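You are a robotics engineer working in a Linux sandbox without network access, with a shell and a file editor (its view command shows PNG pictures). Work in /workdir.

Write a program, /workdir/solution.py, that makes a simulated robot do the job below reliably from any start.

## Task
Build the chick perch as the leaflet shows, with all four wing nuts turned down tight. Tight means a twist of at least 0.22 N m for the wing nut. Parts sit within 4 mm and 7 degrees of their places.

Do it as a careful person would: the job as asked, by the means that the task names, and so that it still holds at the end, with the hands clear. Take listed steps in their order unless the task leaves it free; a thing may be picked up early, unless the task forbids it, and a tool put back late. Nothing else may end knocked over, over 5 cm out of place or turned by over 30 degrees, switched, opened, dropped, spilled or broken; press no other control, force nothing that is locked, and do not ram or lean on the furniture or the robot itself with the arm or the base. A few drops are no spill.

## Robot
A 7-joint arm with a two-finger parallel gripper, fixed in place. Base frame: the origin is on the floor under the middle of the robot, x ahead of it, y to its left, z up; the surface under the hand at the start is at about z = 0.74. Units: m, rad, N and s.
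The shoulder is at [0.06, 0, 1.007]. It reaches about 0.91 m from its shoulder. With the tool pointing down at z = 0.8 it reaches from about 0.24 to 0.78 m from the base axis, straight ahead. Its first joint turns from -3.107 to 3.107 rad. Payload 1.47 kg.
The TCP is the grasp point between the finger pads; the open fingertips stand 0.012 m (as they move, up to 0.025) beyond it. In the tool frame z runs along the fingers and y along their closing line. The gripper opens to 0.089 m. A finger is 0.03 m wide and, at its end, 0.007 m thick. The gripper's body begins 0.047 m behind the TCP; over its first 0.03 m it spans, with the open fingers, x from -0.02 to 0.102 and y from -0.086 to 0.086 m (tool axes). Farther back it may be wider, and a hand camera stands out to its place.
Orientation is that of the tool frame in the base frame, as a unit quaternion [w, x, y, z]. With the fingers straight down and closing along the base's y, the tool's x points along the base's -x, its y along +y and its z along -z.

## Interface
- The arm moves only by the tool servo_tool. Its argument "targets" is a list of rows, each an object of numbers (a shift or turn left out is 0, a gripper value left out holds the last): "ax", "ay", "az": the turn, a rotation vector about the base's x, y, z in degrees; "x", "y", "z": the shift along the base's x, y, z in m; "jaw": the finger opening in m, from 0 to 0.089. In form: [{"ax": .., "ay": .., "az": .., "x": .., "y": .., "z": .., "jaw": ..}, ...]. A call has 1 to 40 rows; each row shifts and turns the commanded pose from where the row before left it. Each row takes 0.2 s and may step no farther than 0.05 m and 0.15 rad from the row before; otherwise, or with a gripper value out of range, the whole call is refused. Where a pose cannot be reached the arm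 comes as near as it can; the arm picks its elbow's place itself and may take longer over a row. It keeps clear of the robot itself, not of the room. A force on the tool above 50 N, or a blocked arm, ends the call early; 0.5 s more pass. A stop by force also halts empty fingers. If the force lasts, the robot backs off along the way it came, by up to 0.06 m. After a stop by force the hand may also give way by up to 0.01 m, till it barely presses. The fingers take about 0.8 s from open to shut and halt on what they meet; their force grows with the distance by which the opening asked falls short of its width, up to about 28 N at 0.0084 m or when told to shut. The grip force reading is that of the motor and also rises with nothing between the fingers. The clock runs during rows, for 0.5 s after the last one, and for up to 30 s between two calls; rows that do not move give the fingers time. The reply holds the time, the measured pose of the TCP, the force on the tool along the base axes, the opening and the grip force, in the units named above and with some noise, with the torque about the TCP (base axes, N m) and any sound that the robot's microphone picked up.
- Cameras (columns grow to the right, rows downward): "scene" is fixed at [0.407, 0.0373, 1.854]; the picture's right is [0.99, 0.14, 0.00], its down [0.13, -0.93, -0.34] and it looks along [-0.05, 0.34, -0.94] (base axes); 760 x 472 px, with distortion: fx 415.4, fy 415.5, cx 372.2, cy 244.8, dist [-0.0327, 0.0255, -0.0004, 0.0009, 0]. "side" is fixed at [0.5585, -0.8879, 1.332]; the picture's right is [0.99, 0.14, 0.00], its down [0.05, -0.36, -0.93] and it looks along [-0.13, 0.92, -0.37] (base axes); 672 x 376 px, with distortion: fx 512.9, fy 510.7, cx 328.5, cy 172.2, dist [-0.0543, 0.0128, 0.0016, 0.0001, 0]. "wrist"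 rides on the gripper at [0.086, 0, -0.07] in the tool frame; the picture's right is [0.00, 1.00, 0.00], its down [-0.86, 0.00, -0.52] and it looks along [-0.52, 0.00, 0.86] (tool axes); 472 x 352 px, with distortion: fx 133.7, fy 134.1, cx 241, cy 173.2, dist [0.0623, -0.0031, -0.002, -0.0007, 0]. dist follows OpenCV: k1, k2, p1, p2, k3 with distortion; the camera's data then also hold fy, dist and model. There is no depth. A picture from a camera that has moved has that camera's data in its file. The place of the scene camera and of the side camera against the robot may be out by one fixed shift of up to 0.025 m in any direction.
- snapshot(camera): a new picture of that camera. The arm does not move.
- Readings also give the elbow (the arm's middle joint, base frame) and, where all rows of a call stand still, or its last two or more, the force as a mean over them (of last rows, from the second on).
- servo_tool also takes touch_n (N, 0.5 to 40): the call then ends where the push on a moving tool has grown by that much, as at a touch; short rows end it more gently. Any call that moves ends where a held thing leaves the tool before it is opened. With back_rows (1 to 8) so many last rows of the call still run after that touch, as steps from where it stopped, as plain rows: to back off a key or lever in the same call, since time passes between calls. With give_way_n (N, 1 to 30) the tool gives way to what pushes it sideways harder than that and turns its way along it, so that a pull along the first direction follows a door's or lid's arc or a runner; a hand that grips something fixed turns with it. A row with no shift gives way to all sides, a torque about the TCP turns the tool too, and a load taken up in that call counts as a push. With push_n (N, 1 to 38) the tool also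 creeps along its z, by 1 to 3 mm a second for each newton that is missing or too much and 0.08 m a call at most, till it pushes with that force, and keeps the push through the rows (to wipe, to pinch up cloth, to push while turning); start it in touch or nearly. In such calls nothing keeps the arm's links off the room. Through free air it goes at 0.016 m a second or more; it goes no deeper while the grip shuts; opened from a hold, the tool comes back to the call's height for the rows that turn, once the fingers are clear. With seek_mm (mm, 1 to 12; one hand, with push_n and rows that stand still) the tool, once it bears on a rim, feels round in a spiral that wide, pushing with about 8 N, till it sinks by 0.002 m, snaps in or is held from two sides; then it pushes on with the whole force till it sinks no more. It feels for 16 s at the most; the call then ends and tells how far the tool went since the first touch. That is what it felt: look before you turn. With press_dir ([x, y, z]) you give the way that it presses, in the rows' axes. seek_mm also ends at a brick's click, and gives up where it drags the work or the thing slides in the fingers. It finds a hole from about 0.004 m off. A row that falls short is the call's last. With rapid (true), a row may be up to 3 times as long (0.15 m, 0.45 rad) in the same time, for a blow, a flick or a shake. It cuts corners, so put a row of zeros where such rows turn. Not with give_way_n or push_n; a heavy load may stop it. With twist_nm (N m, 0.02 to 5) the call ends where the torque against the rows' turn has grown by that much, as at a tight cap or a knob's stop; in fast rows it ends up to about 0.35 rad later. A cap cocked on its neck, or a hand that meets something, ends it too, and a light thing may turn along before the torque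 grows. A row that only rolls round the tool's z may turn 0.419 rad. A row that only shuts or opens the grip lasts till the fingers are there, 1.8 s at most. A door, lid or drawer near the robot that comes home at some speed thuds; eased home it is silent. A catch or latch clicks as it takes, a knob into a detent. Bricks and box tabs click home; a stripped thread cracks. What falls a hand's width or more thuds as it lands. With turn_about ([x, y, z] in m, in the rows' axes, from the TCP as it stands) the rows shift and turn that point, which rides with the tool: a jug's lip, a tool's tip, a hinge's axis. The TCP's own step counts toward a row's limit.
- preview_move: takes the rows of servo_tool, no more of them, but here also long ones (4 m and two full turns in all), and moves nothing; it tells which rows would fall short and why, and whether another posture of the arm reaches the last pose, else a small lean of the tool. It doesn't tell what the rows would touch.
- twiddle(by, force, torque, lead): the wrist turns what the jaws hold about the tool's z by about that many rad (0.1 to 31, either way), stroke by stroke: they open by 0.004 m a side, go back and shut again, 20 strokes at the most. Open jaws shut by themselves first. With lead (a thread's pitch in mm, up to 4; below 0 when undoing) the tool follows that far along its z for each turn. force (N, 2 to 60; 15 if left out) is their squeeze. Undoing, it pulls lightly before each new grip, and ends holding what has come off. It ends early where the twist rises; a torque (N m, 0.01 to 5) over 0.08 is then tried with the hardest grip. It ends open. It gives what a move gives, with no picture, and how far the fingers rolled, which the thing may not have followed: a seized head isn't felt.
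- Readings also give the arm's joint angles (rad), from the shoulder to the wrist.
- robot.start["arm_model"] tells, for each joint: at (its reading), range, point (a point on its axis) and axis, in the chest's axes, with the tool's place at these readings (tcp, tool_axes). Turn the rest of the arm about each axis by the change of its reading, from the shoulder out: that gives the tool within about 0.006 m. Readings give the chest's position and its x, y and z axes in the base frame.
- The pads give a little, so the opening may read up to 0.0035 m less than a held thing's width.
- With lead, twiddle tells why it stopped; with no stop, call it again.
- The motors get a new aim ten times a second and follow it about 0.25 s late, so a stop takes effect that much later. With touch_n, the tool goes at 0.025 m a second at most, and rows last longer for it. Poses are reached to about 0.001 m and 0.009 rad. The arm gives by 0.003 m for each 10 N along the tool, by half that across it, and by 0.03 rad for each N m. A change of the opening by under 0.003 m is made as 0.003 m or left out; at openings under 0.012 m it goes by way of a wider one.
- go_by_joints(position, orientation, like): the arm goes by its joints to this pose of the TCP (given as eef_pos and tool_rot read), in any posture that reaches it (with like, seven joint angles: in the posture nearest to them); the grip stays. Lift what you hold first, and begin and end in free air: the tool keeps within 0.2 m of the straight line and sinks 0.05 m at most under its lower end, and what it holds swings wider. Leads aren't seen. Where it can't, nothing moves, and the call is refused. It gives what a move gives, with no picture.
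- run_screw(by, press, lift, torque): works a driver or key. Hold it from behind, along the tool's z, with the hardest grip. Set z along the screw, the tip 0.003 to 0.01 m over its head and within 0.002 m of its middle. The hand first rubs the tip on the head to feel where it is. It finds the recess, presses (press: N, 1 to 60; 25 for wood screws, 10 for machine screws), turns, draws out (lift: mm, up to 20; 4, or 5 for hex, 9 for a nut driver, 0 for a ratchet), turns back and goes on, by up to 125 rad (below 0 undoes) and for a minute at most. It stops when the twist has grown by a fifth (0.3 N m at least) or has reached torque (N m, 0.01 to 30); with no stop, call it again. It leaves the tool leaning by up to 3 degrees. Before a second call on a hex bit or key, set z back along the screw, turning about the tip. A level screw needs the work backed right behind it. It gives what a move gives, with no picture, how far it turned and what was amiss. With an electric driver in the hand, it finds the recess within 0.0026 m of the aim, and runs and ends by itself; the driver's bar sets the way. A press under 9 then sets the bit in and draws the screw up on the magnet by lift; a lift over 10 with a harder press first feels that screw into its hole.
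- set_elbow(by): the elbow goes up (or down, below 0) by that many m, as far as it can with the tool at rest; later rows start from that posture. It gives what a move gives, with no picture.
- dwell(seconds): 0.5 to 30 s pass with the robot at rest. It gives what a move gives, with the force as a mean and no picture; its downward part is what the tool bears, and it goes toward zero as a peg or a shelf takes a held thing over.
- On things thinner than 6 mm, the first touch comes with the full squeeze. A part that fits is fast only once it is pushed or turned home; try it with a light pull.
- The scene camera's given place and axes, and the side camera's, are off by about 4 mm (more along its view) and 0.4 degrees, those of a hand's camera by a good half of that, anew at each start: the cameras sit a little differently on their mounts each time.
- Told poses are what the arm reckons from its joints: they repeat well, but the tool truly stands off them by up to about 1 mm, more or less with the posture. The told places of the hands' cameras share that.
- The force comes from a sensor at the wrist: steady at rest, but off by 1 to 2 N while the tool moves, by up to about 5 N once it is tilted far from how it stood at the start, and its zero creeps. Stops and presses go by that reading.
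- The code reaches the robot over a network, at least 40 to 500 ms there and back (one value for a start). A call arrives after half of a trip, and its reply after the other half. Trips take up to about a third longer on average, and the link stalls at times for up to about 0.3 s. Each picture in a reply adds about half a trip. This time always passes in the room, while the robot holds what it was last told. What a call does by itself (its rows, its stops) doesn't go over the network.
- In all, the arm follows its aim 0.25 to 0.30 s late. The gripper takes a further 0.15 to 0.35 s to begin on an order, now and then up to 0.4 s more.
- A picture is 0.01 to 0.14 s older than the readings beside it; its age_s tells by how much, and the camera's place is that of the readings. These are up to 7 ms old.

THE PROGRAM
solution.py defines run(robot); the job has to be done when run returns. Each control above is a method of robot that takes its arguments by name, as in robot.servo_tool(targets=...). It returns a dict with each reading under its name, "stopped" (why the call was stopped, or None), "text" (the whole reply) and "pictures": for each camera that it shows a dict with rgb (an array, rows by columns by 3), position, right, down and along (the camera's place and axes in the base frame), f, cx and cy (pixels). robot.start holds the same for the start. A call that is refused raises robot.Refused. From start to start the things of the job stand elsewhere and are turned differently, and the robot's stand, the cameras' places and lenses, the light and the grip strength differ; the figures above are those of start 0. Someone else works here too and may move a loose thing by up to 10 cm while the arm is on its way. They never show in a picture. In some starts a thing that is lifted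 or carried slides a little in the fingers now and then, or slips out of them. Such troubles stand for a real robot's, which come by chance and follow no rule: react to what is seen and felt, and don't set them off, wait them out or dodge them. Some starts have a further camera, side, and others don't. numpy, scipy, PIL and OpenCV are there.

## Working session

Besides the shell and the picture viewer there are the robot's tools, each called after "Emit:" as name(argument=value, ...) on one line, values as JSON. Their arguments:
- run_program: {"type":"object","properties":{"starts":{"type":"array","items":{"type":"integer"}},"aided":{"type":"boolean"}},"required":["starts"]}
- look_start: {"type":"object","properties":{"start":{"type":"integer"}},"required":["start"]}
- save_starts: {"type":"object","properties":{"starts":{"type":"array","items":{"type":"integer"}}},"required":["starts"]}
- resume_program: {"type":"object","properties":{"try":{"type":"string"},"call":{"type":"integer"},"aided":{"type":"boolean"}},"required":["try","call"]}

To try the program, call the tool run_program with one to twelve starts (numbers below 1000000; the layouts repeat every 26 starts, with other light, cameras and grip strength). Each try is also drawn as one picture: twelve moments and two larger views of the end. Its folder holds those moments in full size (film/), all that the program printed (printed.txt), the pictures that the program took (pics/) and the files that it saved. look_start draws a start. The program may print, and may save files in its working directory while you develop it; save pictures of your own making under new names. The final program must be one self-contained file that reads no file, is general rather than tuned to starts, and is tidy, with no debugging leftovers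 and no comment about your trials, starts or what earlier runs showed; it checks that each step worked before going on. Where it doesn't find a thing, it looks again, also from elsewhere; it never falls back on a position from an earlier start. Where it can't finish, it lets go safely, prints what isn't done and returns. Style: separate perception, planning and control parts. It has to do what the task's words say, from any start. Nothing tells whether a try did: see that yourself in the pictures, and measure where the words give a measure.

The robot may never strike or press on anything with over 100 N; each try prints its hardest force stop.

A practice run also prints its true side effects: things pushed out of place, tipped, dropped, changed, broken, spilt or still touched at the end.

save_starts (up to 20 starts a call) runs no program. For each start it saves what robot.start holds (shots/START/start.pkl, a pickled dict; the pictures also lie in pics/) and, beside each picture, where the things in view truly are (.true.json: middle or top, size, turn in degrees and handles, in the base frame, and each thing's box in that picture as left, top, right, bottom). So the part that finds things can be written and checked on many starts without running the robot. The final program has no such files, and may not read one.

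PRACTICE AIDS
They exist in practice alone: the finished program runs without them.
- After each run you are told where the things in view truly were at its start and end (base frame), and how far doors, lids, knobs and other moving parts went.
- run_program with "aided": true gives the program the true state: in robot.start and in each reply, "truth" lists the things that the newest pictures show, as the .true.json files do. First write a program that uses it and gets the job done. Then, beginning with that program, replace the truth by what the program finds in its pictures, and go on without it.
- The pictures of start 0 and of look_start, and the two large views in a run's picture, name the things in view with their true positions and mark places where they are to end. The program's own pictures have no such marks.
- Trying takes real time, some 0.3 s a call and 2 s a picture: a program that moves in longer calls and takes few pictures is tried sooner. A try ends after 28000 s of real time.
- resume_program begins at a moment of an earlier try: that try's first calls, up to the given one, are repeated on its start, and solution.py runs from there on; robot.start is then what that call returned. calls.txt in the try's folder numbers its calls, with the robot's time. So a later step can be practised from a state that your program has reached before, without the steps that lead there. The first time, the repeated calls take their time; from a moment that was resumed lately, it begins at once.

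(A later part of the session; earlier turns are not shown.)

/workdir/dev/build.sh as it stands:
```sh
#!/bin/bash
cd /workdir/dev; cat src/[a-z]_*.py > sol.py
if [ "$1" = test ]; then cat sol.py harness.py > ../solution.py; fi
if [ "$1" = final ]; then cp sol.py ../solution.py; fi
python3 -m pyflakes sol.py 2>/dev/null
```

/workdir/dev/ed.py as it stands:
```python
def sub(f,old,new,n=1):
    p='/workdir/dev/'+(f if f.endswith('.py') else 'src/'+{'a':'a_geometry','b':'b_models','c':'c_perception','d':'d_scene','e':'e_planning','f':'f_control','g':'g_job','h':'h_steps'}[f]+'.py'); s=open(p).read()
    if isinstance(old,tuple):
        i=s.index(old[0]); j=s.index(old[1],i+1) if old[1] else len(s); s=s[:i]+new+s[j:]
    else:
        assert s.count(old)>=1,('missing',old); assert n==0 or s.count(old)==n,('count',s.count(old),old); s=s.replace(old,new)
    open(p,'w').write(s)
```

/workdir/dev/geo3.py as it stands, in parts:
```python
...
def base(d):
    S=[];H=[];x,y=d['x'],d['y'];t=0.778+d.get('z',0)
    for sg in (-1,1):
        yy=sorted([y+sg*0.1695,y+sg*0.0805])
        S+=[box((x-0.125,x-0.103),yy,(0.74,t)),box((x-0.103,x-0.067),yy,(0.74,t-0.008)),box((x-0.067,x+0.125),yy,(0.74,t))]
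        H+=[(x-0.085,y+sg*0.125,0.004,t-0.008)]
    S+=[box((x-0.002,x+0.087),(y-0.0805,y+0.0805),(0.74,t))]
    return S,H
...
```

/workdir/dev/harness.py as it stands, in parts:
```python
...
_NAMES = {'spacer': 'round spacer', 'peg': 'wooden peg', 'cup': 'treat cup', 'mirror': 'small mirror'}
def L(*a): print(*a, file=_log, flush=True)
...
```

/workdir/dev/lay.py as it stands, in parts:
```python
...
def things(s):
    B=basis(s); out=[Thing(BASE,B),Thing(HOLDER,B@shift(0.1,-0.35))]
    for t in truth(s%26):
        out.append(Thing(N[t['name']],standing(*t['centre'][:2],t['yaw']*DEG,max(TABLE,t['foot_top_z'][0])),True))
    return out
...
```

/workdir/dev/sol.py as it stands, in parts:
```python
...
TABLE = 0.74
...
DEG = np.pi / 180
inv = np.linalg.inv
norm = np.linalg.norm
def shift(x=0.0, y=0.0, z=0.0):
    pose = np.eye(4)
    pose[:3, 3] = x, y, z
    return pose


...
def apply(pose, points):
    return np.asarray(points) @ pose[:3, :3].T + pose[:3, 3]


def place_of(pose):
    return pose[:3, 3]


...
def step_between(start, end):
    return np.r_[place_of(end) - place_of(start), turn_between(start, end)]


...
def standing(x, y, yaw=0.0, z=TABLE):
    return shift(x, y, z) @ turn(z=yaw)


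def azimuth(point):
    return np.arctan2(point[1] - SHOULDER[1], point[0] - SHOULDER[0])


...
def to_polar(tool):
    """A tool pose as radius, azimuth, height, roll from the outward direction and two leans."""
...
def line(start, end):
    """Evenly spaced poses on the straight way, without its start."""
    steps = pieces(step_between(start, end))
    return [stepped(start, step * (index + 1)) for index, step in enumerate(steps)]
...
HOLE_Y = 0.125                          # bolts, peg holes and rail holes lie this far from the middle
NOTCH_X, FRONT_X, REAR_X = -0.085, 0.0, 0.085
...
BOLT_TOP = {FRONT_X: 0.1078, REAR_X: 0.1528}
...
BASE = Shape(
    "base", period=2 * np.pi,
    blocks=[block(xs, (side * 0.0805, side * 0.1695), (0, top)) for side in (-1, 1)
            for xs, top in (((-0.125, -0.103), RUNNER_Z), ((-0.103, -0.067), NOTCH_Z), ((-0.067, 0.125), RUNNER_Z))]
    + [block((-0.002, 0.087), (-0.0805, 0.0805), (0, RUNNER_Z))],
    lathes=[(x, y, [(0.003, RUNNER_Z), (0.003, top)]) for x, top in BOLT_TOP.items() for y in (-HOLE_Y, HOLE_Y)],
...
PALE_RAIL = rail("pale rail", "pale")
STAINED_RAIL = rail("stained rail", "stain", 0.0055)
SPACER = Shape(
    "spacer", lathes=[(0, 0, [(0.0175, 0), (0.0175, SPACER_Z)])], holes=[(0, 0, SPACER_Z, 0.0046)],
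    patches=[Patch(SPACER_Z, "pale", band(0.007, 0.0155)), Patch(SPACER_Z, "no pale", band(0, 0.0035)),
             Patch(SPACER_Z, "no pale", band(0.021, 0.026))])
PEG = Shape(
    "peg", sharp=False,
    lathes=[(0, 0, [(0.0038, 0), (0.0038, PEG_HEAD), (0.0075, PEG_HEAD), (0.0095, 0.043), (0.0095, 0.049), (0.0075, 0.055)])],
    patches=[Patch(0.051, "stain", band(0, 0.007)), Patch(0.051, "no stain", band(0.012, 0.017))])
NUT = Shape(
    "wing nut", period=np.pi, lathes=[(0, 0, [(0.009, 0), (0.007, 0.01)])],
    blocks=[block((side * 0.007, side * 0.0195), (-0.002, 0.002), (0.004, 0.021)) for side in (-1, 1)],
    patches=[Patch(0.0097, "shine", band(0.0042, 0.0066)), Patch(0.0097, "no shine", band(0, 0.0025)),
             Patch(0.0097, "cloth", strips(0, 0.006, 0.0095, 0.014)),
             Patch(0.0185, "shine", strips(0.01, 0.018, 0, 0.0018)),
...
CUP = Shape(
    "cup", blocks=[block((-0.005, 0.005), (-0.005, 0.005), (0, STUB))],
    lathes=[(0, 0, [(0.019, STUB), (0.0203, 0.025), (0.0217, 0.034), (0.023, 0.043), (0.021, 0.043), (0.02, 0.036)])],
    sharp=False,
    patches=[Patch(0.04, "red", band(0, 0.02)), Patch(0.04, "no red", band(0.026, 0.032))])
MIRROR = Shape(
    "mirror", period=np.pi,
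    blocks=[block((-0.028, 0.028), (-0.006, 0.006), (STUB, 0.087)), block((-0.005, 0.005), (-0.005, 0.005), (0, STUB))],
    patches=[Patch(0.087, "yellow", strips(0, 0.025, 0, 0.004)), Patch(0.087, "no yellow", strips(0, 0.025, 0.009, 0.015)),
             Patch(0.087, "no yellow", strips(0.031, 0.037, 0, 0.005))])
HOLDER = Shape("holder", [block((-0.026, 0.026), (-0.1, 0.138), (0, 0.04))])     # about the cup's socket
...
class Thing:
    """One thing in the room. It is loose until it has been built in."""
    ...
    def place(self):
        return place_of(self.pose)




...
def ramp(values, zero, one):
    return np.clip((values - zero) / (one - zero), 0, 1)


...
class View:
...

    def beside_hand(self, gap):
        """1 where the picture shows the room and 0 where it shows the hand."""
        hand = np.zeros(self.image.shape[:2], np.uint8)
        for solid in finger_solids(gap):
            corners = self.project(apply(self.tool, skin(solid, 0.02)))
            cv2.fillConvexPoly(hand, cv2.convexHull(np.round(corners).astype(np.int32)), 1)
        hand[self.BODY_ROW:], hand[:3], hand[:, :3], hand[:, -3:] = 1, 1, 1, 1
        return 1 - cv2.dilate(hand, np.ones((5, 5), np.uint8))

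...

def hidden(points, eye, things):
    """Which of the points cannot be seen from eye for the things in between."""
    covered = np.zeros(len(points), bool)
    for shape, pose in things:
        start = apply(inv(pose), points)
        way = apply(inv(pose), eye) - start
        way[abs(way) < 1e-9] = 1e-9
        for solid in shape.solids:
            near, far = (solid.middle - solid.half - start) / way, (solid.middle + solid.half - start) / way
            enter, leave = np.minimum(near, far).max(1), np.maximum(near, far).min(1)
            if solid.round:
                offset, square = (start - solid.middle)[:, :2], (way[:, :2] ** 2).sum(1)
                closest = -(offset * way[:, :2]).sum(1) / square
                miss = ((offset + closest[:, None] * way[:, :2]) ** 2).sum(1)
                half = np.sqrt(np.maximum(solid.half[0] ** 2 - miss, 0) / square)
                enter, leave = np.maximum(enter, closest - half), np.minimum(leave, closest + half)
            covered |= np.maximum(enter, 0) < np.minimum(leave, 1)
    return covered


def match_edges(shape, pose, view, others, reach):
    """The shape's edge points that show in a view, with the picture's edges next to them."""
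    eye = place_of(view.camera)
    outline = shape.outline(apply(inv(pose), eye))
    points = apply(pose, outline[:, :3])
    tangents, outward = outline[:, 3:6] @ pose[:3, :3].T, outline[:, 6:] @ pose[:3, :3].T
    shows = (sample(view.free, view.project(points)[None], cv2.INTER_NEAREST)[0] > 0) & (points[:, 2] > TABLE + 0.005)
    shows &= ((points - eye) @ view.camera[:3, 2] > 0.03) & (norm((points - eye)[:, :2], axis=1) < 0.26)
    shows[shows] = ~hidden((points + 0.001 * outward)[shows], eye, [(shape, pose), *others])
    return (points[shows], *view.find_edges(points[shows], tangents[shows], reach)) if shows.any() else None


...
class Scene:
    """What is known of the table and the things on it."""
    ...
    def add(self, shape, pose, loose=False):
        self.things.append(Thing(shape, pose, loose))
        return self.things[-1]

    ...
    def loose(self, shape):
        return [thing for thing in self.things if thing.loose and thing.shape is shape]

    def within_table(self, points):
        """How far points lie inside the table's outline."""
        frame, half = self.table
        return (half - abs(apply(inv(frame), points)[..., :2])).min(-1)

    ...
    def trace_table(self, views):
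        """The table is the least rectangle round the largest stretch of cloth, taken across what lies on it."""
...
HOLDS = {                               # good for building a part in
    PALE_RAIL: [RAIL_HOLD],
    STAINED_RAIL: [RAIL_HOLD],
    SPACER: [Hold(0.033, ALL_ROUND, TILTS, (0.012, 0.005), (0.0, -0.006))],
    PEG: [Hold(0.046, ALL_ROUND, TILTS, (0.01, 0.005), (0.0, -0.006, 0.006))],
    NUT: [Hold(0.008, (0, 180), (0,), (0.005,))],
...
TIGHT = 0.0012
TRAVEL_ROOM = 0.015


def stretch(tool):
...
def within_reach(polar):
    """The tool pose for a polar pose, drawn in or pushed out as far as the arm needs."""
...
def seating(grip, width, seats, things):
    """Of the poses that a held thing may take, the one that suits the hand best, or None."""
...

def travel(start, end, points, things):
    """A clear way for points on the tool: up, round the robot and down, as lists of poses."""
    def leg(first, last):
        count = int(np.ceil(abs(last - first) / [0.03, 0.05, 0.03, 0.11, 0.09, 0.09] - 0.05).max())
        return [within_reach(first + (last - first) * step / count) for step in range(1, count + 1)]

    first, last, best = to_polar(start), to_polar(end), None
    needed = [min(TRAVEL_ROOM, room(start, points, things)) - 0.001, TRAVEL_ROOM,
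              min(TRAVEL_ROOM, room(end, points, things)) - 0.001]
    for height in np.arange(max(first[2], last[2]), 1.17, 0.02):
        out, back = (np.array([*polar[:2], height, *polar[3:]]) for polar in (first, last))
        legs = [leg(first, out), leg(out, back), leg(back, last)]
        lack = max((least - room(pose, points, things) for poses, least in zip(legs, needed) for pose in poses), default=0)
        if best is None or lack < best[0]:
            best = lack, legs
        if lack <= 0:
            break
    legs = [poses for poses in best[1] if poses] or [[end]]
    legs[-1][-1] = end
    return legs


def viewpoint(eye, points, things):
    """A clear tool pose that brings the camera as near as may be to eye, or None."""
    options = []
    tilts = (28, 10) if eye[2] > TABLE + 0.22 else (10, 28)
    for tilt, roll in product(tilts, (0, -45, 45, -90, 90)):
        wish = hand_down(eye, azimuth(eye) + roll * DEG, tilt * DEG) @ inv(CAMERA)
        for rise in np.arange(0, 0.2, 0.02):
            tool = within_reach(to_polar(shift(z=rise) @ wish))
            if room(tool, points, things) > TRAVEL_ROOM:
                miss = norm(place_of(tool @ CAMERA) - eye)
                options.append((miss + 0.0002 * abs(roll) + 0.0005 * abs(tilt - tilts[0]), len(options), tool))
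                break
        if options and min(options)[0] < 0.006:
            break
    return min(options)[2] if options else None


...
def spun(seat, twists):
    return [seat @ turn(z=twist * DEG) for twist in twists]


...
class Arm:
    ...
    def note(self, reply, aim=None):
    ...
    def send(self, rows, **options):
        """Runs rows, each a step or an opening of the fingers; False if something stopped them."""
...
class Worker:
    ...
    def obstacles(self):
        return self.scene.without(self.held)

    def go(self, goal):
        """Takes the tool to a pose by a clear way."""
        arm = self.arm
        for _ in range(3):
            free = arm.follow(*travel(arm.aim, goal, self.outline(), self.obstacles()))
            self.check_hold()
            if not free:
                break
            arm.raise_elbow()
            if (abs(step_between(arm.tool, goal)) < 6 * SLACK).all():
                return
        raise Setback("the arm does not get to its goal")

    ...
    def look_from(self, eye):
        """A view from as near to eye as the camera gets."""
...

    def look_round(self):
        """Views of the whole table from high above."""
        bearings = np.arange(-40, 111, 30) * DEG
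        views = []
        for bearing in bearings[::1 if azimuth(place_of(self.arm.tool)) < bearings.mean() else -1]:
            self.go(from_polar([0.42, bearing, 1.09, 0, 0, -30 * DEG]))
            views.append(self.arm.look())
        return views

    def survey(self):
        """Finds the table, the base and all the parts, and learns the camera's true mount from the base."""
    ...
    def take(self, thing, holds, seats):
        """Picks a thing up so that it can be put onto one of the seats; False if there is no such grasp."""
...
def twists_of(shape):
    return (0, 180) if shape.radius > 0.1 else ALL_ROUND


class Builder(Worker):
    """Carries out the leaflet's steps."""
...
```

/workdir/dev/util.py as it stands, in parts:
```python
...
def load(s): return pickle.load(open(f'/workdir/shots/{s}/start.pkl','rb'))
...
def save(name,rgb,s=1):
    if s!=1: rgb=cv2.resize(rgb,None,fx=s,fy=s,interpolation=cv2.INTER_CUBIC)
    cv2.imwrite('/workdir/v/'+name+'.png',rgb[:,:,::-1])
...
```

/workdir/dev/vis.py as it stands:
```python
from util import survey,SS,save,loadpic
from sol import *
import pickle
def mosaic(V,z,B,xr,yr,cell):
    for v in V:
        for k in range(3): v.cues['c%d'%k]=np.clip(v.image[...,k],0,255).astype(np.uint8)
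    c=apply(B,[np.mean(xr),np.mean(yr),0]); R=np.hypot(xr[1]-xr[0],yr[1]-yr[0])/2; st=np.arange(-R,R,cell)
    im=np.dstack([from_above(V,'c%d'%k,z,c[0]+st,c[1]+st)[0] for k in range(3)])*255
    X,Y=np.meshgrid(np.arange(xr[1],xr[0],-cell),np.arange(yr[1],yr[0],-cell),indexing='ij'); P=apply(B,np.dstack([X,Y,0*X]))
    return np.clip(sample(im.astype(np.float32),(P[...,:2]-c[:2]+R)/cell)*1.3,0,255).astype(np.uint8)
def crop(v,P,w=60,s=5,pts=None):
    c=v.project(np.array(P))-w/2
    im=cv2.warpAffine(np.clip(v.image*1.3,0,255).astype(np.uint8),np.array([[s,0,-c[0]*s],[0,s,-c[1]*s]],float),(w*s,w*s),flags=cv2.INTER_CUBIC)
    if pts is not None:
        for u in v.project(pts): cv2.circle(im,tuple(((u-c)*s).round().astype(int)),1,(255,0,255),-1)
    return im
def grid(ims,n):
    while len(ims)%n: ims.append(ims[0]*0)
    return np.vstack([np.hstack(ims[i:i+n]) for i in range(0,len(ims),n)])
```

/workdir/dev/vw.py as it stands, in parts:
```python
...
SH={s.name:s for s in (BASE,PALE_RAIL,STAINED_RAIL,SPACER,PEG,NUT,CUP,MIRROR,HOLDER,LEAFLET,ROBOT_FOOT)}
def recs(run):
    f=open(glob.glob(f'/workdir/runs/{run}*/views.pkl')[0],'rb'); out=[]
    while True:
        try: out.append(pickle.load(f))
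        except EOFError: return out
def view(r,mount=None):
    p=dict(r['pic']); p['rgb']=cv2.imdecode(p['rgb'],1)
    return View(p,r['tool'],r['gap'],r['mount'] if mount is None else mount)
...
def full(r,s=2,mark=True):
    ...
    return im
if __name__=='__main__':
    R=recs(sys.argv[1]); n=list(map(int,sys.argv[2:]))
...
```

View /workdir/v/a.png

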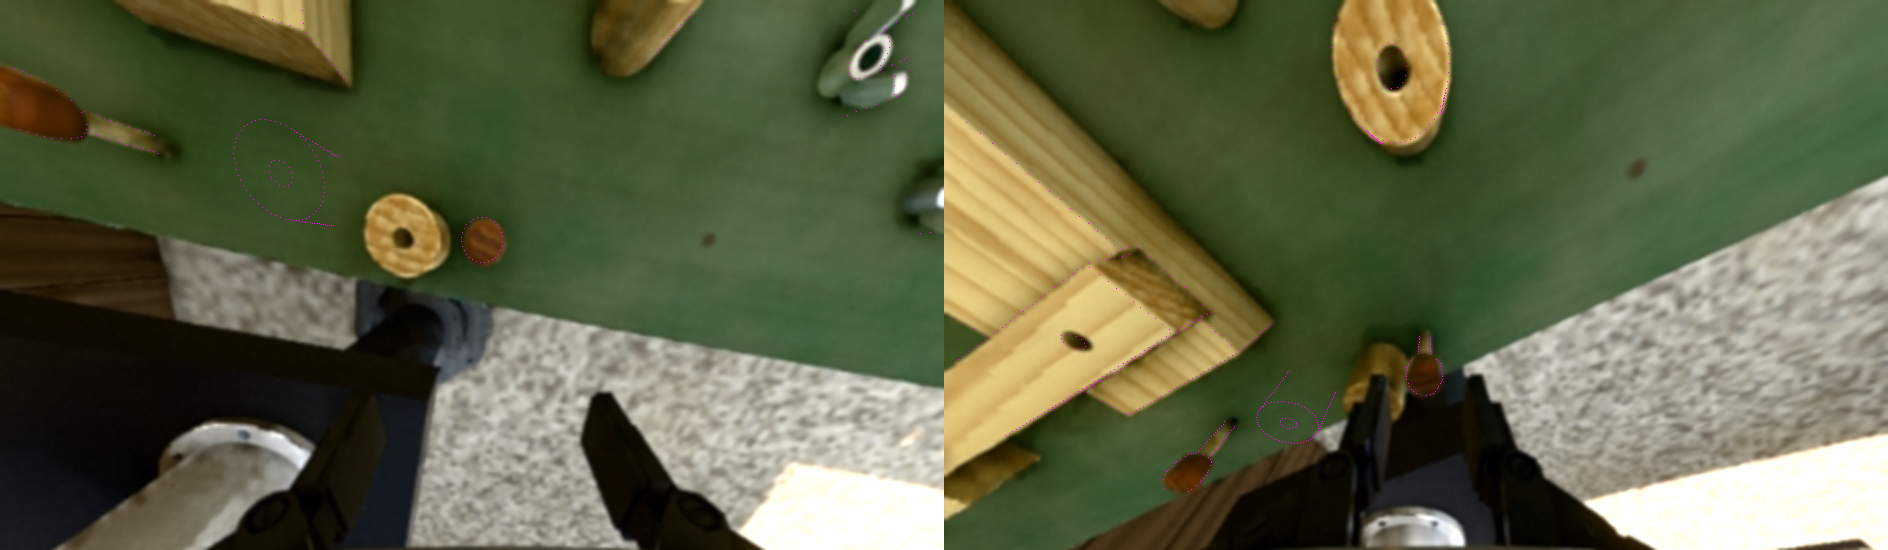

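```bash
cd /workdir/dev; cp -r src src_bak2; cat > /tmp/e.py <<'EOF'
import sys; sys.path.insert(0,'/workdir/dev')
from ed import sub
sub('e',('def travel(','def viewpoint('),'''class Relief:
    """A map of how high the hand and its load have to stay: over a floor, and clear of the things."""

    CELL, REACH = 0.004, 1.3

    def __init__(self, things, floor):
        self.heights = np.full([int(2 * self.REACH / self.CELL)] * 2, floor, np.float32)
        solids = [apply(thing.pose, points) for thing in things for points in thing.shape.skins]
        for points in sorted(solids, key=lambda points: points[:, 2].max()):
            outline, top = cv2.convexHull(self.cells(points)), max(floor, points[:, 2].max() + TRAVEL_ROOM)
            cv2.fillConvexPoly(self.heights, outline, top)
            cv2.polylines(self.heights, [outline], True, top, 2 * round(TRAVEL_ROOM / self.CELL))

    def cells(self, points):
        return np.round((points[:, :2] + self.REACH) / self.CELL).astype(np.int32)

    def lack(self, points):
        """How far points would have to rise to be clear."""
        columns, rows = self.cells(points).T
        return (self.heights[rows, columns] - points[:, 2]).max()


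def travel(start, end, points, things, low):
    """A clear way for points on the tool: up, round the robot and down, as lists of poses.

    A low way is for a load: it keeps just over the loose parts, and rises only where something stands higher.
    """
    def count(first, last):
        return int(np.ceil(abs(last - first) / [0.03, 0.05, 0.03, 0.11, 0.09, 0.09] - 0.05).max())

    def leg(first, last):
        return [within_reach(polar) for polar in np.linspace(first, last, count(first, last) + 1)[1:]]

    first, last, fine = to_polar(start), to_polar(end), 4
    relief = Relief(things, TABLE + CARRY_HEIGHT)
    polars = np.linspace(first, last, fine * max(1, count(first, last)) + 1)
    apart = abs(np.subtract.outer(*[np.arange(len(polars))] * 2)) / fine
    needs = np.full(len(polars), TABLE if low else max(first[2], last[2]))
    needs[[0, -1]] = np.maximum(needs[0], (first[2], last[2]))
    for _ in range(6):
        polars[:, 2] = np.minimum((needs - 0.025 * np.maximum(apart - 1, 0)).max(1), 1.17)
        lacks = np.array([relief.lack(apply(within_reach(polar), points)) for polar in polars])
        if lacks.max() < 0.001:
            break
        needs = np.where(lacks > 0, np.maximum(needs, polars[:, 2] + lacks), needs)
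    legs = [leg(first, polars[0]), [within_reach(polar) for polar in polars[fine::fine]], leg(polars[-1], last)]
    legs = [poses for poses in legs if poses]
    legs[-1][-1] = end
    return legs


''')
sub('e','TRAVEL_ROOM = 0.015\n','TRAVEL_ROOM = 0.015\nCARRY_HEIGHT = 0.062                    # clear of any part that stands on the table, wherever that may be\n')
sub('g','travel(arm.aim, goal, self.outline(), self.obstacles())','travel(arm.aim, goal, self.outline(), self.obstacles(), bool(self.held))')
sub('g','''    def look_round(self):''','''    def look_about(self, point):
        """Views of the table round a point, from above and from four sides."""
        bearings = azimuth(point) + np.arange(4) * np.pi / 2
        offsets = [np.zeros(2), *(0.1 * np.stack([np.cos(bearings), np.sin(bearings)], 1))]
        return [self.look_from(np.r_[point[:2] + offset, TABLE + 0.19]) for offset in offsets]

    def look_round(self):''')
EOF
python3 /tmp/e.py; ./build.sh
cat > drop_h.py <<'EOF'

# ---- drop data (practice only) ----
def _drops(robot):
    b = Builder(robot); arm, scene = b.arm, b.scene
    b.survey()
    rng = np.random.default_rng(int(abs(scene.base.place[0]) * 1e6))
    B = lambda: scene.base.pose
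    out = []
    order = [t for s in (SPACER, NUT, PEG, CUP, MIRROR) for t in scene.loose(s)]
    rng.shuffle(order); order += scene.loose(STAINED_RAIL) + scene.loose(PALE_RAIL)
    for thing in order:
        s = thing.shape; x = rng.choice([FRONT_X, REAR_X]); y = rng.choice([-1, 1]) * HOLE_Y
        seat = {SPACER: shift(x, y, BOLT_TOP[x]), NUT: shift(x, y, BOLT_TOP[x]), PEG: shift(NOTCH_X, y, 0.05), CUP: shift(0, 0, 0.11), MIRROR: shift(REAR_X, 0, 0.15)}.get(s, standing(x, 0, 90 * DEG, BOLT_TOP[x]))
        seats = spun(B() @ seat, twists_of(s))
        try:
            if not b.take(thing, HOLDS[s], seats): continue
            tool = shift(z=0.035) @ seating(b.grip, b.width, seats, b.obstacles()) @ inv(b.grip)
            poses = [p for leg in travel(arm.aim, tool, b.outline(), b.obstacles(), True) for p in leg]
            rows, last = [], arm.aim
            for goal in poses:
                for p in line(last, goal): rows.append(step_between(last, p)); last = p
            k = int(rng.integers(1, min(len(rows), 38)))
            T = [dict(zip(("x", "y", "z", "ax", "ay", "az"), (r * np.repeat([1, 1 / DEG], 3)).tolist())) for r in rows[:k + 2]]
            T[k - 1]['jaw'] = min(0.089, b.width + 0.02)
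            arm.note(robot.servo_tool(targets=T))
            b.held = None; at = arm.tool @ b.grip; scene.things.remove(thing)
            arm.send([0.089]); robot.dwell(seconds=2)
            n0 = _S['n']; b.look_about(apply(at, [0, 0, s.height / 2]))
            out.append((s.name, at, n0, _S['n'])); _pk.dump(out, open('drops.pkl', 'wb'))
            n = _NAMES.get(s.name, s.name)
            ts = [t for t in _S['truth'] if t['name'] == n and all(norm(apply(o.pose, [0, 0, o.shape.height / 2]) - t['centre']) > 0.006 for o in scene.things if o.shape is s)]
            t = min(ts, key=lambda t: norm(np.array(t['centre'])[:2] - place_of(at)[:2])) if ts else None
            L('DROP', s.name, 'h %.0f' % ((at[2, 3] - TABLE) * 1e3), t and ('dist %.0f z %.0f tilt %s' % (norm(np.array(t['centre'])[:2] - place_of(at)[:2]) * 1e3, (t['centre'][2] - TABLE) * 1e3, t['tilt'])))
            if t: scene.add(s, standing(*t['centre'][:2], t['yaw'] * DEG, t['centre'][2] - s.height / 2))
        except Setback as e:
            L('skip', e); b.held = None
            if thing in scene.things: scene.things.remove(thing)
_run = _drops
EOF
cat sol.py harness.py drop_h.py > ../solution.py
```

```text
(no output)
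```

Emit:
run_program(starts=[2,9,13,18,23], aided=true)

```text
start 2: the program ran to its end; ended at 720 s after 379 calls; force stops 0; side effects: none; picture: runs/025_start2/film.png
truly, at the start (base frame, m): pale rail middle [0.154, 0.6, 0.749], turned 46.0 degrees; stained rail middle [0.092, 0.653, 0.749], turned 37.0 degrees; stained rail middle [0.005, 0.741, 0.749], turned -133.0 degrees; round spacer middle [0.504, 0.098, 0.762], turned -56.0 degrees; round spacer middle [0.697, 0.083, 0.762], turned 48.0 degrees; round spacer middle [0.36, 0.191, 0.762], turned 48.0 degrees; round spacer middle [0.434, 0.114, 0.762], turned -122.0 degrees; round spacer middle [0.277, 0.201, 0.762], turned -34.0 degrees; round spacer middle [0.515, -0.003, 0.762], turned 143.0 degrees; wooden peg middle [0.707, 0.139, 0.767], turned -46.0 degrees; wooden peg middle [0.585, 0.348, 0.767], turned -29.0 degrees; treat cup middle [0.612, 0.258, 0.784], turned -45.0 degrees; small mirror middle [0.665, 0.205, 0.806], turned 45.0 degrees; wing nut middle [0.596, 0.056, 0.75], turned -107.0 degrees; wing nut middle [0.563, 0.191, 0.75], turned -32.0 degrees; wing nut middle [0.515, 0.267, 0.75], turned 78.0 degrees
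truly, at the end (base frame, m): pale rail middle [0.154, 0.6, 0.749], turned 46.0 degrees; stained rail middle [0.092, 0.653, 0.749], turned 37.0 degrees; stained rail middle [0.197, 0.612, 0.785], turned 178.0 degrees; round spacer middle [0.402, 0.369, 0.8], turned -40.0 degrees; round spacer middle [0.394, 0.201, 0.757], turned -160.0 degrees; round spacer middle [0.433, 0.282, 0.762], turned 36.0 degrees; round spacer middle [0.434, 0.114, 0.762], turned -122.0 degrees; round spacer middle [0.301, 0.197, 0.758], turned -51.0 degrees; round spacer middle [0.54, 0.234, 0.758], turned 4.0 degrees; wooden peg middle [0.446, 0.234, 0.748], turned 84.0 degrees; wooden peg middle [0.644, 0.439, 0.748], turned -33.0 degrees; treat cup middle [0.425, 0.164, 0.76], turned 18.0 degrees; small mirror middle [0.577, 0.486, 0.746], turned -139.0 degrees; wing nut middle [0.59, 0.101, 0.75], turned -106.0 degrees; wing nut middle [0.465, 0.216, 0.747], turned 170.0 degrees; wing nut middle [0.498, 0.296, 0.746], turned -5.0 degrees
#117 take the peg is no longer where it was
#187 look_again the wing nut is not to be seen
#328 take the hand met something on its way to the spacer
#379 look_again the pale rail is not to be seen
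cpu 29 s, views 131, calls 379

start 9: the program ran to its end; ended at 783 s after 435 calls; force stops 0; side effects: none; picture: runs/025_start9/film.png
truly, at the start (base frame, m): pale rail middle [0.486, 0.439, 0.749], turned -5.0 degrees; stained rail middle [0.51, 0.503, 0.749], turned 0.0 degrees; stained rail middle [0.488, 0.639, 0.749], turned 5.0 degrees; round spacer middle [0.327, -0.005, 0.762], turned -79.0 degrees; round spacer middle [0.453, -0.29, 0.762], turned -86.0 degrees; round spacer middle [0.491, -0.113, 0.762], turned 120.0 degrees; round spacer middle [0.573, -0.351, 0.762], turned -164.0 degrees; round spacer middle [0.401, -0.156, 0.762], turned -26.0 degrees; round spacer middle [0.471, -0.016, 0.762], turned -146.0 degrees; wooden peg middle [0.583, -0.294, 0.767], turned -141.0 degrees; wooden peg middle [0.679, 0.005, 0.767], turned 65.0 degrees; treat cup middle [0.615, -0.15, 0.784], turned -90.0 degrees; small mirror middle [0.615, -0.225, 0.806], turned 0.0 degrees; wing nut middle [0.375, -0.244, 0.75], turned 142.0 degrees; wing nut middle [0.677, 0.091, 0.75], turned -56.0 degrees; wing nut middle [0.722, -0.218, 0.75], turned 144.0 degrees
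truly, at the end (base frame, m): pale rail middle [0.511, 0.233, 0.787], turned 72.0 degrees; stained rail middle [0.545, 0.212, 0.795], turned 71.0 degrees; stained rail middle [0.689, 0.283, 0.757], turned 92.0 degrees; round spacer middle [0.644, 0.222, 0.757], turned 47.0 degrees; round spacer middle [0.537, -0.101, 0.762], turned 24.0 degrees; round spacer middle [0.555, -0.045, 0.757], turned -127.0 degrees; round spacer middle [0.503, -0.132, 0.758], turned 85.0 degrees; round spacer middle [0.352, -0.026, 0.758], turned -17.0 degrees; round spacer middle [0.498, -0.007, 0.758], turned 180.0 degrees; wooden peg middle [0.78, -0.019, 0.748], turned 173.0 degrees; wooden peg middle [0.389, -0.061, 0.748], turned 127.0 degrees; treat cup middle [0.57, 0.186, 0.796], turned -9.0 degrees; small mirror middle [0.624, -0.134, 0.786], turned 0.0 degrees; wing nut middle [0.555, 0.159, 0.788], turned -167.0 degrees; wing nut middle [0.77, 0.099, 0.75], turned -70.0 degrees; wing nut middle [0.675, -0.037, 0.75], turned 171.0 degrees
#101 take the wing nut is no longer where it was
cpu 30 s, views 148, calls 435

start 13: the program ran to its end; ended at 810 s after 401 calls; force stops 0; side effects: none; picture: runs/025_start13/film.png
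truly, at the start (base frame, m): pale rail middle [0.547, 0.284, 0.749], turned -5.0 degrees; stained rail middle [0.51, 0.353, 0.749], turned 0.0 degrees; stained rail middle [0.506, 0.522, 0.749], turned -153.0 degrees; round spacer middle [0.425, -0.368, 0.762], turned 148.0 degrees; round spacer middle [0.321, -0.341, 0.762], turned 154.0 degrees; round spacer middle [0.813, -0.207, 0.762], turned -75.0 degrees; round spacer middle [0.435, -0.295, 0.762], turned -112.0 degrees; round spacer middle [0.336, 0.133, 0.762], turned -98.0 degrees; round spacer middle [0.471, -0.166, 0.762], turned -141.0 degrees; wooden peg middle [0.647, -0.188, 0.77], turned -117.0 degrees; wooden peg middle [0.694, 0.088, 0.767], turned 71.0 degrees; treat cup middle [0.615, -0.3, 0.784], turned -90.0 degrees; small mirror middle [0.615, -0.375, 0.806], turned 0.0 degrees; wing nut middle [0.34, -0.131, 0.75], turned 171.0 degrees; wing nut middle [0.524, -0.186, 0.75], turned -95.0 degrees; wing nut middle [0.696, -0.13, 0.75], turned -67.0 degrees
truly, at the end (base frame, m): pale rail middle [0.546, 0.285, 0.749], turned -5.0 degrees; stained rail middle [0.612, 0.079, 0.795], turned 76.0 degrees; stained rail middle [0.6, 0.332, 0.757], turned 174.0 degrees; round spacer middle [0.432, -0.351, 0.758], turned 141.0 degrees; round spacer middle [0.552, -0.161, 0.757], turned -179.0 degrees; round spacer middle [0.766, -0.044, 0.762], turned -64.0 degrees; round spacer middle [0.543, 0.05, 0.8], turned -72.0 degrees; round spacer middle [0.503, -0.046, 0.8], turned -147.0 degrees; round spacer middle [0.396, -0.19, 0.762], turned -153.0 degrees; wooden peg middle [0.45, -0.087, 0.782], turned -100.0 degrees; wooden peg middle [0.513, 0.229, 0.748], turned 82.0 degrees; treat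 cup middle [0.544, -0.047, 0.796], turned 164.0 degrees; small mirror middle [0.804, 0.019, 0.746], turned 88.0 degrees; wing nut middle [0.436, -0.129, 0.75], turned 162.0 degrees; wing nut middle [0.524, -0.186, 0.75], turned -95.0 degrees; wing nut middle [0.583, -0.138, 0.747], turned 8.0 degrees
#194 take the spacer is no longer where it was
cpu 32 s, views 138, calls 401

start 18: the program ran to its end; ended at 4925 s after 2846 calls; force stops 0; side effects: none; picture: runs/025_start18/film.png
truly, at the start (base frame, m): pale rail middle [0.123, 0.607, 0.749], turned 36.0 degrees; stained rail middle [-0.036, 0.757, 0.749], turned 56.0 degrees; stained rail middle [0.031, 0.647, 0.749], turned 45.0 degrees; round spacer middle [0.394, 0.199, 0.762], turned 82.0 degrees; round spacer middle [0.267, 0.236, 0.762], turned -134.0 degrees; round spacer middle [0.641, 0.046, 0.762], turned -129.0 degrees; round spacer middle [0.512, 0.216, 0.762], turned -46.0 degrees; round spacer middle [0.475, 0.318, 0.762], turned 179.0 degrees; round spacer middle [0.555, 0.47, 0.762], turned 147.0 degrees; wooden peg middle [0.477, 0.505, 0.767], turned 120.0 degrees; wooden peg middle [0.57, 0.108, 0.767], turned 46.0 degrees; treat cup middle [0.612, 0.258, 0.784], turned -45.0 degrees; small mirror middle [0.665, 0.205, 0.806], turned 45.0 degrees; wing nut middle [0.46, 0.083, 0.75], turned -38.0 degrees; wing nut middle [0.541, 0.176, 0.75], turned -157.0 degrees; wing nut middle [0.617, 0.403, 0.75], turned 79.0 degrees
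truly, at the end (base frame, m): pale rail middle [0.123, 0.607, 0.749], turned 36.0 degrees; stained rail middle [0.165, 0.68, 0.768], turned 18.0 degrees; stained rail middle [0.031, 0.647, 0.749], turned 45.0 degrees; round spacer middle [0.374, 0.303, 0.8], turned 78.0 degrees; round spacer middle [0.295, 0.444, 0.8], turned -118.0 degrees; round spacer middle [0.501, 0.29, 0.762], turned -9.0 degrees; round spacer middle [0.568, 0.215, 0.762], turned -47.0 degrees; round spacer middle [0.469, 0.333, 0.762], turned -155.0 degrees; round spacer middle [0.56, 0.47, 0.762], turned 160.0 degrees; wooden peg middle [0.206, 0.352, 0.748], turned 70.0 degrees; wooden peg middle [0.443, 0.231, 0.748], turned 47.0 degrees; treat cup middle [0.408, 0.404, 0.799], turned -8.0 degrees; small mirror middle [0.61, 0.367, 0.757], turned -139.0 degrees; wing nut middle [0.33, 0.544, 0.747], turned 88.0 degrees; wing nut middle [0.541, 0.176, 0.75], turned -157.0 degrees; wing nut middle [0.622, 0.401, 0.75], turned 94.0 degrees
#297 take the spacer is no longer where it was
#370 look_again the stained rail is not to be seen
    self.fillFormat(data)
    ~~~~~~~~~~~~~~~^^^^^^
    max_val = np.max(abs_non_zero)
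    return _wrapreduction(a, np.maximum, 'max', axis, None, out,
                          keepdims=keepdims, initial=initial, where=where)
RecursionError: maximum recursion depth exceeded

cpu 354 s, views 1102, calls 2846

start 23: the program ran to its end; ended at 676 s after 360 calls; force stops 0; side effects: perch spacer2 on the floor; picture: runs/025_start23/film.png
truly, at the start (base frame, m): pale rail middle [0.131, 0.659, 0.749], turned 48.0 degrees; stained rail middle [0.107, 0.735, 0.749], turned -139.0 degrees; stained rail middle [0.002, 0.784, 0.749], turned 35.0 degrees; round spacer middle [0.502, 0.226, 0.762], turned 134.0 degrees; round spacer middle [0.436, 0.117, 0.762], turned 32.0 degrees; round spacer middle [0.392, 0.186, 0.762], turned 116.0 degrees; round spacer middle [0.561, 0.287, 0.762], turned -172.0 degrees; round spacer middle [0.407, 0.262, 0.762], turned -103.0 degrees; round spacer middle [0.551, 0.168, 0.762], turned -73.0 degrees; wooden peg middle [0.69, 0.188, 0.767], turned -123.0 degrees; wooden peg middle [0.524, 0.088, 0.767], turned 167.0 degrees; treat cup middle [0.612, 0.329, 0.784], turned -45.0 degrees; small mirror middle [0.665, 0.276, 0.806], turned 45.0 degrees; wing nut middle [0.48, 0.273, 0.75], turned 47.0 degrees; wing nut middle [0.754, 0.307, 0.75], turned -29.0 degrees; wing nut middle [0.474, 0.634, 0.75], turned -145.0 degrees
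truly, at the end (base frame, m): pale rail middle [0.264, 0.529, 0.787], turned 105.0 degrees; stained rail middle [0.105, 0.736, 0.749], turned -144.0 degrees; stained rail middle [0.002, 0.784, 0.749], turned 35.0 degrees; round spacer middle [0.501, 0.261, 0.762], turned 147.0 degrees; round spacer middle [0.398, 0.387, 0.8], turned 43.0 degrees; round spacer middle [0.297, 0.264, 0.018], turned 71.0 degrees; round spacer middle [0.419, 0.548, 0.762], turned -133.0 degrees; round spacer middle [0.449, 0.286, 0.757], turned -97.0 degrees; round spacer middle [0.553, 0.14, 0.758], turned 1.0 degrees; wooden peg middle [0.626, 0.241, 0.748], turned 13.0 degrees; wooden peg middle [0.406, 0.279, 0.748], turned -136.0 degrees; treat cup middle [0.514, 0.427, 0.798], turned -27.0 degrees; small mirror middle [0.423, 0.52, 0.79], turned 56.0 degrees; wing nut middle [0.303, 0.546, 0.785], turned 5.0 degrees; wing nut middle [0.754, 0.307, 0.75], turned -29.0 degrees; wing nut middle [0.474, 0.634, 0.75], turned -145.0 degrees
cpu 26 s, views 127, calls 360
```

```bash
cd /workdir/runs; for d in 025*; do echo $d; grep DROP $d/log.txt | sed 's/DROP //; s/dist/d/; s/tilt/t/' | tr '\n' ';'; echo; done; rm -rf 025_start18/pics; python3 - <<'EOF'
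import pickle
# trim the runaway run's views
f=open('/workdir/runs/025_start18/views.pkl','rb'); R=[pickle.load(f) for _ in range(150)]; f.close()
with open('/workdir/runs/025_start18/views.pkl','wb') as g:
    for r in R: pickle.dump(r,g)
EOF
df -h /workdir | tail -1; du -sh /workdir/runs
```

```text
025_start13
peg h 85 d 23 z 42 t 98;spacer h 143 d 30 z 60 t 0;spacer h 67 d 32 z 60 t 0;cup h 168 d 26 z 56 t 48;spacer h 64 d 65 z 22 t 0;spacer h 168 d 70 z 18 t 90;mirror h 185 d 193 z 6 t 90;peg h 123 d 72 z 8 t 82;wing nut h 138 d 69 z 10 t 0;wing nut h 143 d 92 z 7 t 101;spacer h 62 d 81 z 18 t 90;stained rail h 188 d 31 z 55 t 90;stained rail h 150 d 69 z 17 t 90;pale rail h 155 d 27 z 9 t 0;
025_start18
peg h 86 d 134 z 8 t 82;wing nut h 110 d 66 z 10 t 0;spacer h 62 d 68 z 22 t 0;cup h 144 d 38 z 59 t 0;peg h 62 d 3 z 8 t 82;spacer h 170 d 30 z 22 t 0;wing nut h 190 d 74 z 7 t 101;spacer h 124 d 50 z 60 t 0;spacer h 61 d 72 z 22 t 180;spacer h 164 d 73 z 60 t 0;mirror h 62 d 47 z 17 t 90;stained rail h 170 d 61 z 28 t 0;
025_start2
mirror h 83 d 136 z 6 t 90;spacer h 68 d 82 z 18 t 90;spacer h 117 d 42 z 60 t 0;cup h 168 d 168 z 21 t 85;spacer h 62 d 55 z 18 t 90;wing nut h 62 d 61 z 10 t 0;spacer h 112 d 93 z 18 t 90;wing nut h 188 d 107 z 6 t 115;peg h 167 d 175 z 8 t 82;wing nut h 61 d 59 z 7 t 101;spacer h 188 d 89 z 22 t 0;stained rail h 171 d 42 z 45 t 173;
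025_start23
wing nut h 143 d 68 z 48 t 0;spacer h 104 d 77 z 18 t 90;spacer h 124 d 50 z 22 t 0;spacer h 99 d 77 z 22 t 0;spacer h 63 d 52 z 18 t 90;peg h 62 d 48 z 8 t 82;cup h 168 d 56 z 58 t 48;spacer h 143 d 31 z 60 t 0;spacer h 123 d 59 z 56 t 90;peg h 125 d 33 z 8 t 82;mirror h 151 d 12 z 50 t 89;stained rail h 134 d 33 z 9 t 0;pale rail h 123 d 17 z 47 t 0;
025_start9
peg h 82 d 190 z 8 t 82;spacer h 61 d 61 z 18 t 90;spacer h 164 d 71 z 18 t 90;wing nut h 69 d 61 z 48 t 0;spacer h 145 d 85 z 18 t 90;cup h 146 d 12 z 59 t 0;mirror h 62 d 30 z 46 t 90;wing nut h 140 d 47 z 10 t 0;spacer h 118 d 86 z 22 t 0;spacer h 163 d 20 z 55 t 91;peg h 117 d 152 z 8 t 82;spacer h 105 d 125 z 18 t 90;wing nut h 139 d 200 z 10 t 0;stained rail h 125 d 16 z 47 t 0;stained rail h 188 d 104 z 17 t 90;pale rail h 144 d 21 z 47 t 0;
/dev/vda        252G  2.8G   79G   4% /
1.3G	/workdir/runs
```

```bash
cd /workdir/dev; cat > /tmp/e.py <<'EOF'
import sys; sys.path.insert(0,'/workdir/dev')
from ed import sub
sub('c',('def hidden(','def match_edges('),'''def cast(solid, start, way):
    """How many times way rays go from start till they enter a solid (infinite if never), and across which axis."""
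    way = np.where(abs(way) < 1e-9, 1e-9, way)
    near, far = (solid.middle - solid.half - start) / way, (solid.middle + solid.half - start) / way
    enter, leave = np.minimum(near, far), np.maximum(near, far)
    if solid.round:
        offset, square = (start - solid.middle)[..., :2], (way[:, :2] ** 2).sum(1)
        closest = -(offset * way[:, :2]).sum(1) / square
        miss = ((offset + closest[:, None] * way[:, :2]) ** 2).sum(1)
        half = np.sqrt(np.maximum(solid.half[0] ** 2 - miss, 0) / square)
        enter[:, :2], leave[:, :2] = (closest - half)[:, None], (closest + half)[:, None]
    entry = enter.max(1).clip(0)
    return np.where(entry < leave.min(1), entry, np.inf), enter.argmax(1)


def hidden(points, eye, things):
    """Which of the points cannot be seen from eye for the things in between."""
    covered = np.zeros(len(points), bool)
    for shape, pose in things:
        start = apply(inv(pose), points)
        for solid in shape.solids:
            covered |= cast(solid, start, apply(inv(pose), eye) - start)[0] < 1
    return covered


''')
sub('c','''    def beside_hand(self, gap):''','''    def rays(self):
        """The direction in which each pixel looks."""
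        pixels = np.indices(self.free.shape)[::-1].reshape(2, -1).T
        flat = cv2.undistortPoints(((pixels - self.centre) / self.focal)[:, None], np.eye(3), self.dist)[:, 0]
        rays = np.c_[flat, np.ones(len(flat))] @ self.camera[:3, :3].T
        return rays / norm(rays, axis=1, keepdims=True)

    def beside_hand(self, gap):''')
EOF
python3 /tmp/e.py; ./build.sh
cat > hs.py <<'EOF'
class Surprise:
    """Where a view shows something that the known things do not account for."""

    def __init__(self, view, things, within_table):
        self.view = view
        eye, rays = place_of(view.camera), view.rays()
        depth = (TABLE - eye[2]) / np.minimum(rays[:, 2], -0.01)
        faces = np.where(within_table(eye + depth[:, None] * rays) > 0, 1, 0)
        for index, thing in enumerate(things):
            into = inv(thing.pose)
            near = np.flatnonzero(norm(np.cross(rays, thing.place - eye), axis=1) < thing.shape.radius + thing.shape.height)
            for solid in thing.shape.solids:
                entry, axis = cast(solid, apply(into, eye), rays[near] @ into[:3, :3].T)
                first = entry < depth[near]
                depth[near[first]] = entry[first]
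                faces[near[first]] = (2 + 3 * index + axis[first]) * (thing.shape in PLAIN)
        self.depth, faces = depth.reshape(view.free.shape).astype(np.float32), faces.reshape(view.free.shape) * view.free
        self.odd = np.where(faces == 1, 1 - view.cues["cloth"] / 255, 0)
        for face in np.unique(faces[faces > 1]):
            colours = view.colour[faces == face]
            self.odd[faces == face] = ramp(norm((colours - np.median(colours, 0)) * [1, 0.7, 0.45], axis=1), 0.08, 0.25)
        known = (ndimage.minimum_filter(faces, 3) == ndimage.maximum_filter(faces, 3)) & (faces > 0)
        self.odd = np.where(known, self.odd, 0.35).astype(np.float32)
PLAIN = (BASE, HOLDER, PALE_RAIL, STAINED_RAIL)
EOF
cat > d1.py <<'EOF'
from vw import *
import sol
exec(open('hs.py').read())
NAMES = {'spacer': 'round spacer', 'peg': 'wooden peg', 'cup': 'treat cup', 'mirror': 'small mirror'}
def cases(runs=('025_start2','025_start9','025_start13','025_start18','025_start23')):
    for run in runs:
        R=recs(run); D=pickle.load(open(f'/workdir/runs/{run}/drops.pkl','rb'))
        sc=Scene(); sc.trace_table([view(r) for r in R[:6]])
        for k,(name,at,n0,n1) in enumerate(D):
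            things=[Thing(SH[n],p,l) for n,p,l in R[n0]['things']]
            s=SH[name]; tr={}
            for r in R[n0:n1]:
                for t in r['truth']:
                    if t['name']==NAMES.get(name,name) and all(norm(apply(o.pose,[0,0,o.shape.height/2])-t['centre'])>0.006 for o in things if o.shape is s): tr[tuple(t['centre'])]=t
            t=min(tr.values(),key=lambda t:norm(np.array(t['centre'])[:2]-place_of(at)[:2])) if tr else None
            yield run,k,s,at,R[n0:n1],things,sc,t
if __name__=='__main__':
    ims=[]
    for run,k,s,at,RR,things,sc,t in cases():
        if t and s.name in sys.argv[1].split(',') and t['centre'][2]>float(sys.argv[2]):
            row=[]
            for r in RR[:5:2]:
                v=view(r); su=Surprise(v,things,sc.within_table)
                a=crop(v,t['centre'],70,2); v.image=np.dstack([su.odd*196]*3); row+=[a,crop(v,t['centre'],70,2)]
            im=np.hstack(row); cv2.putText(im,'%s/%d'%(run[9:],k),(2,14),0,.5,(255,0,255)); ims.append(im)
    save('a',grid(ims[:16],2))
EOF
python3 d1.py "spacer,wing nut,peg" 0.775
```

```text
(no output)
```

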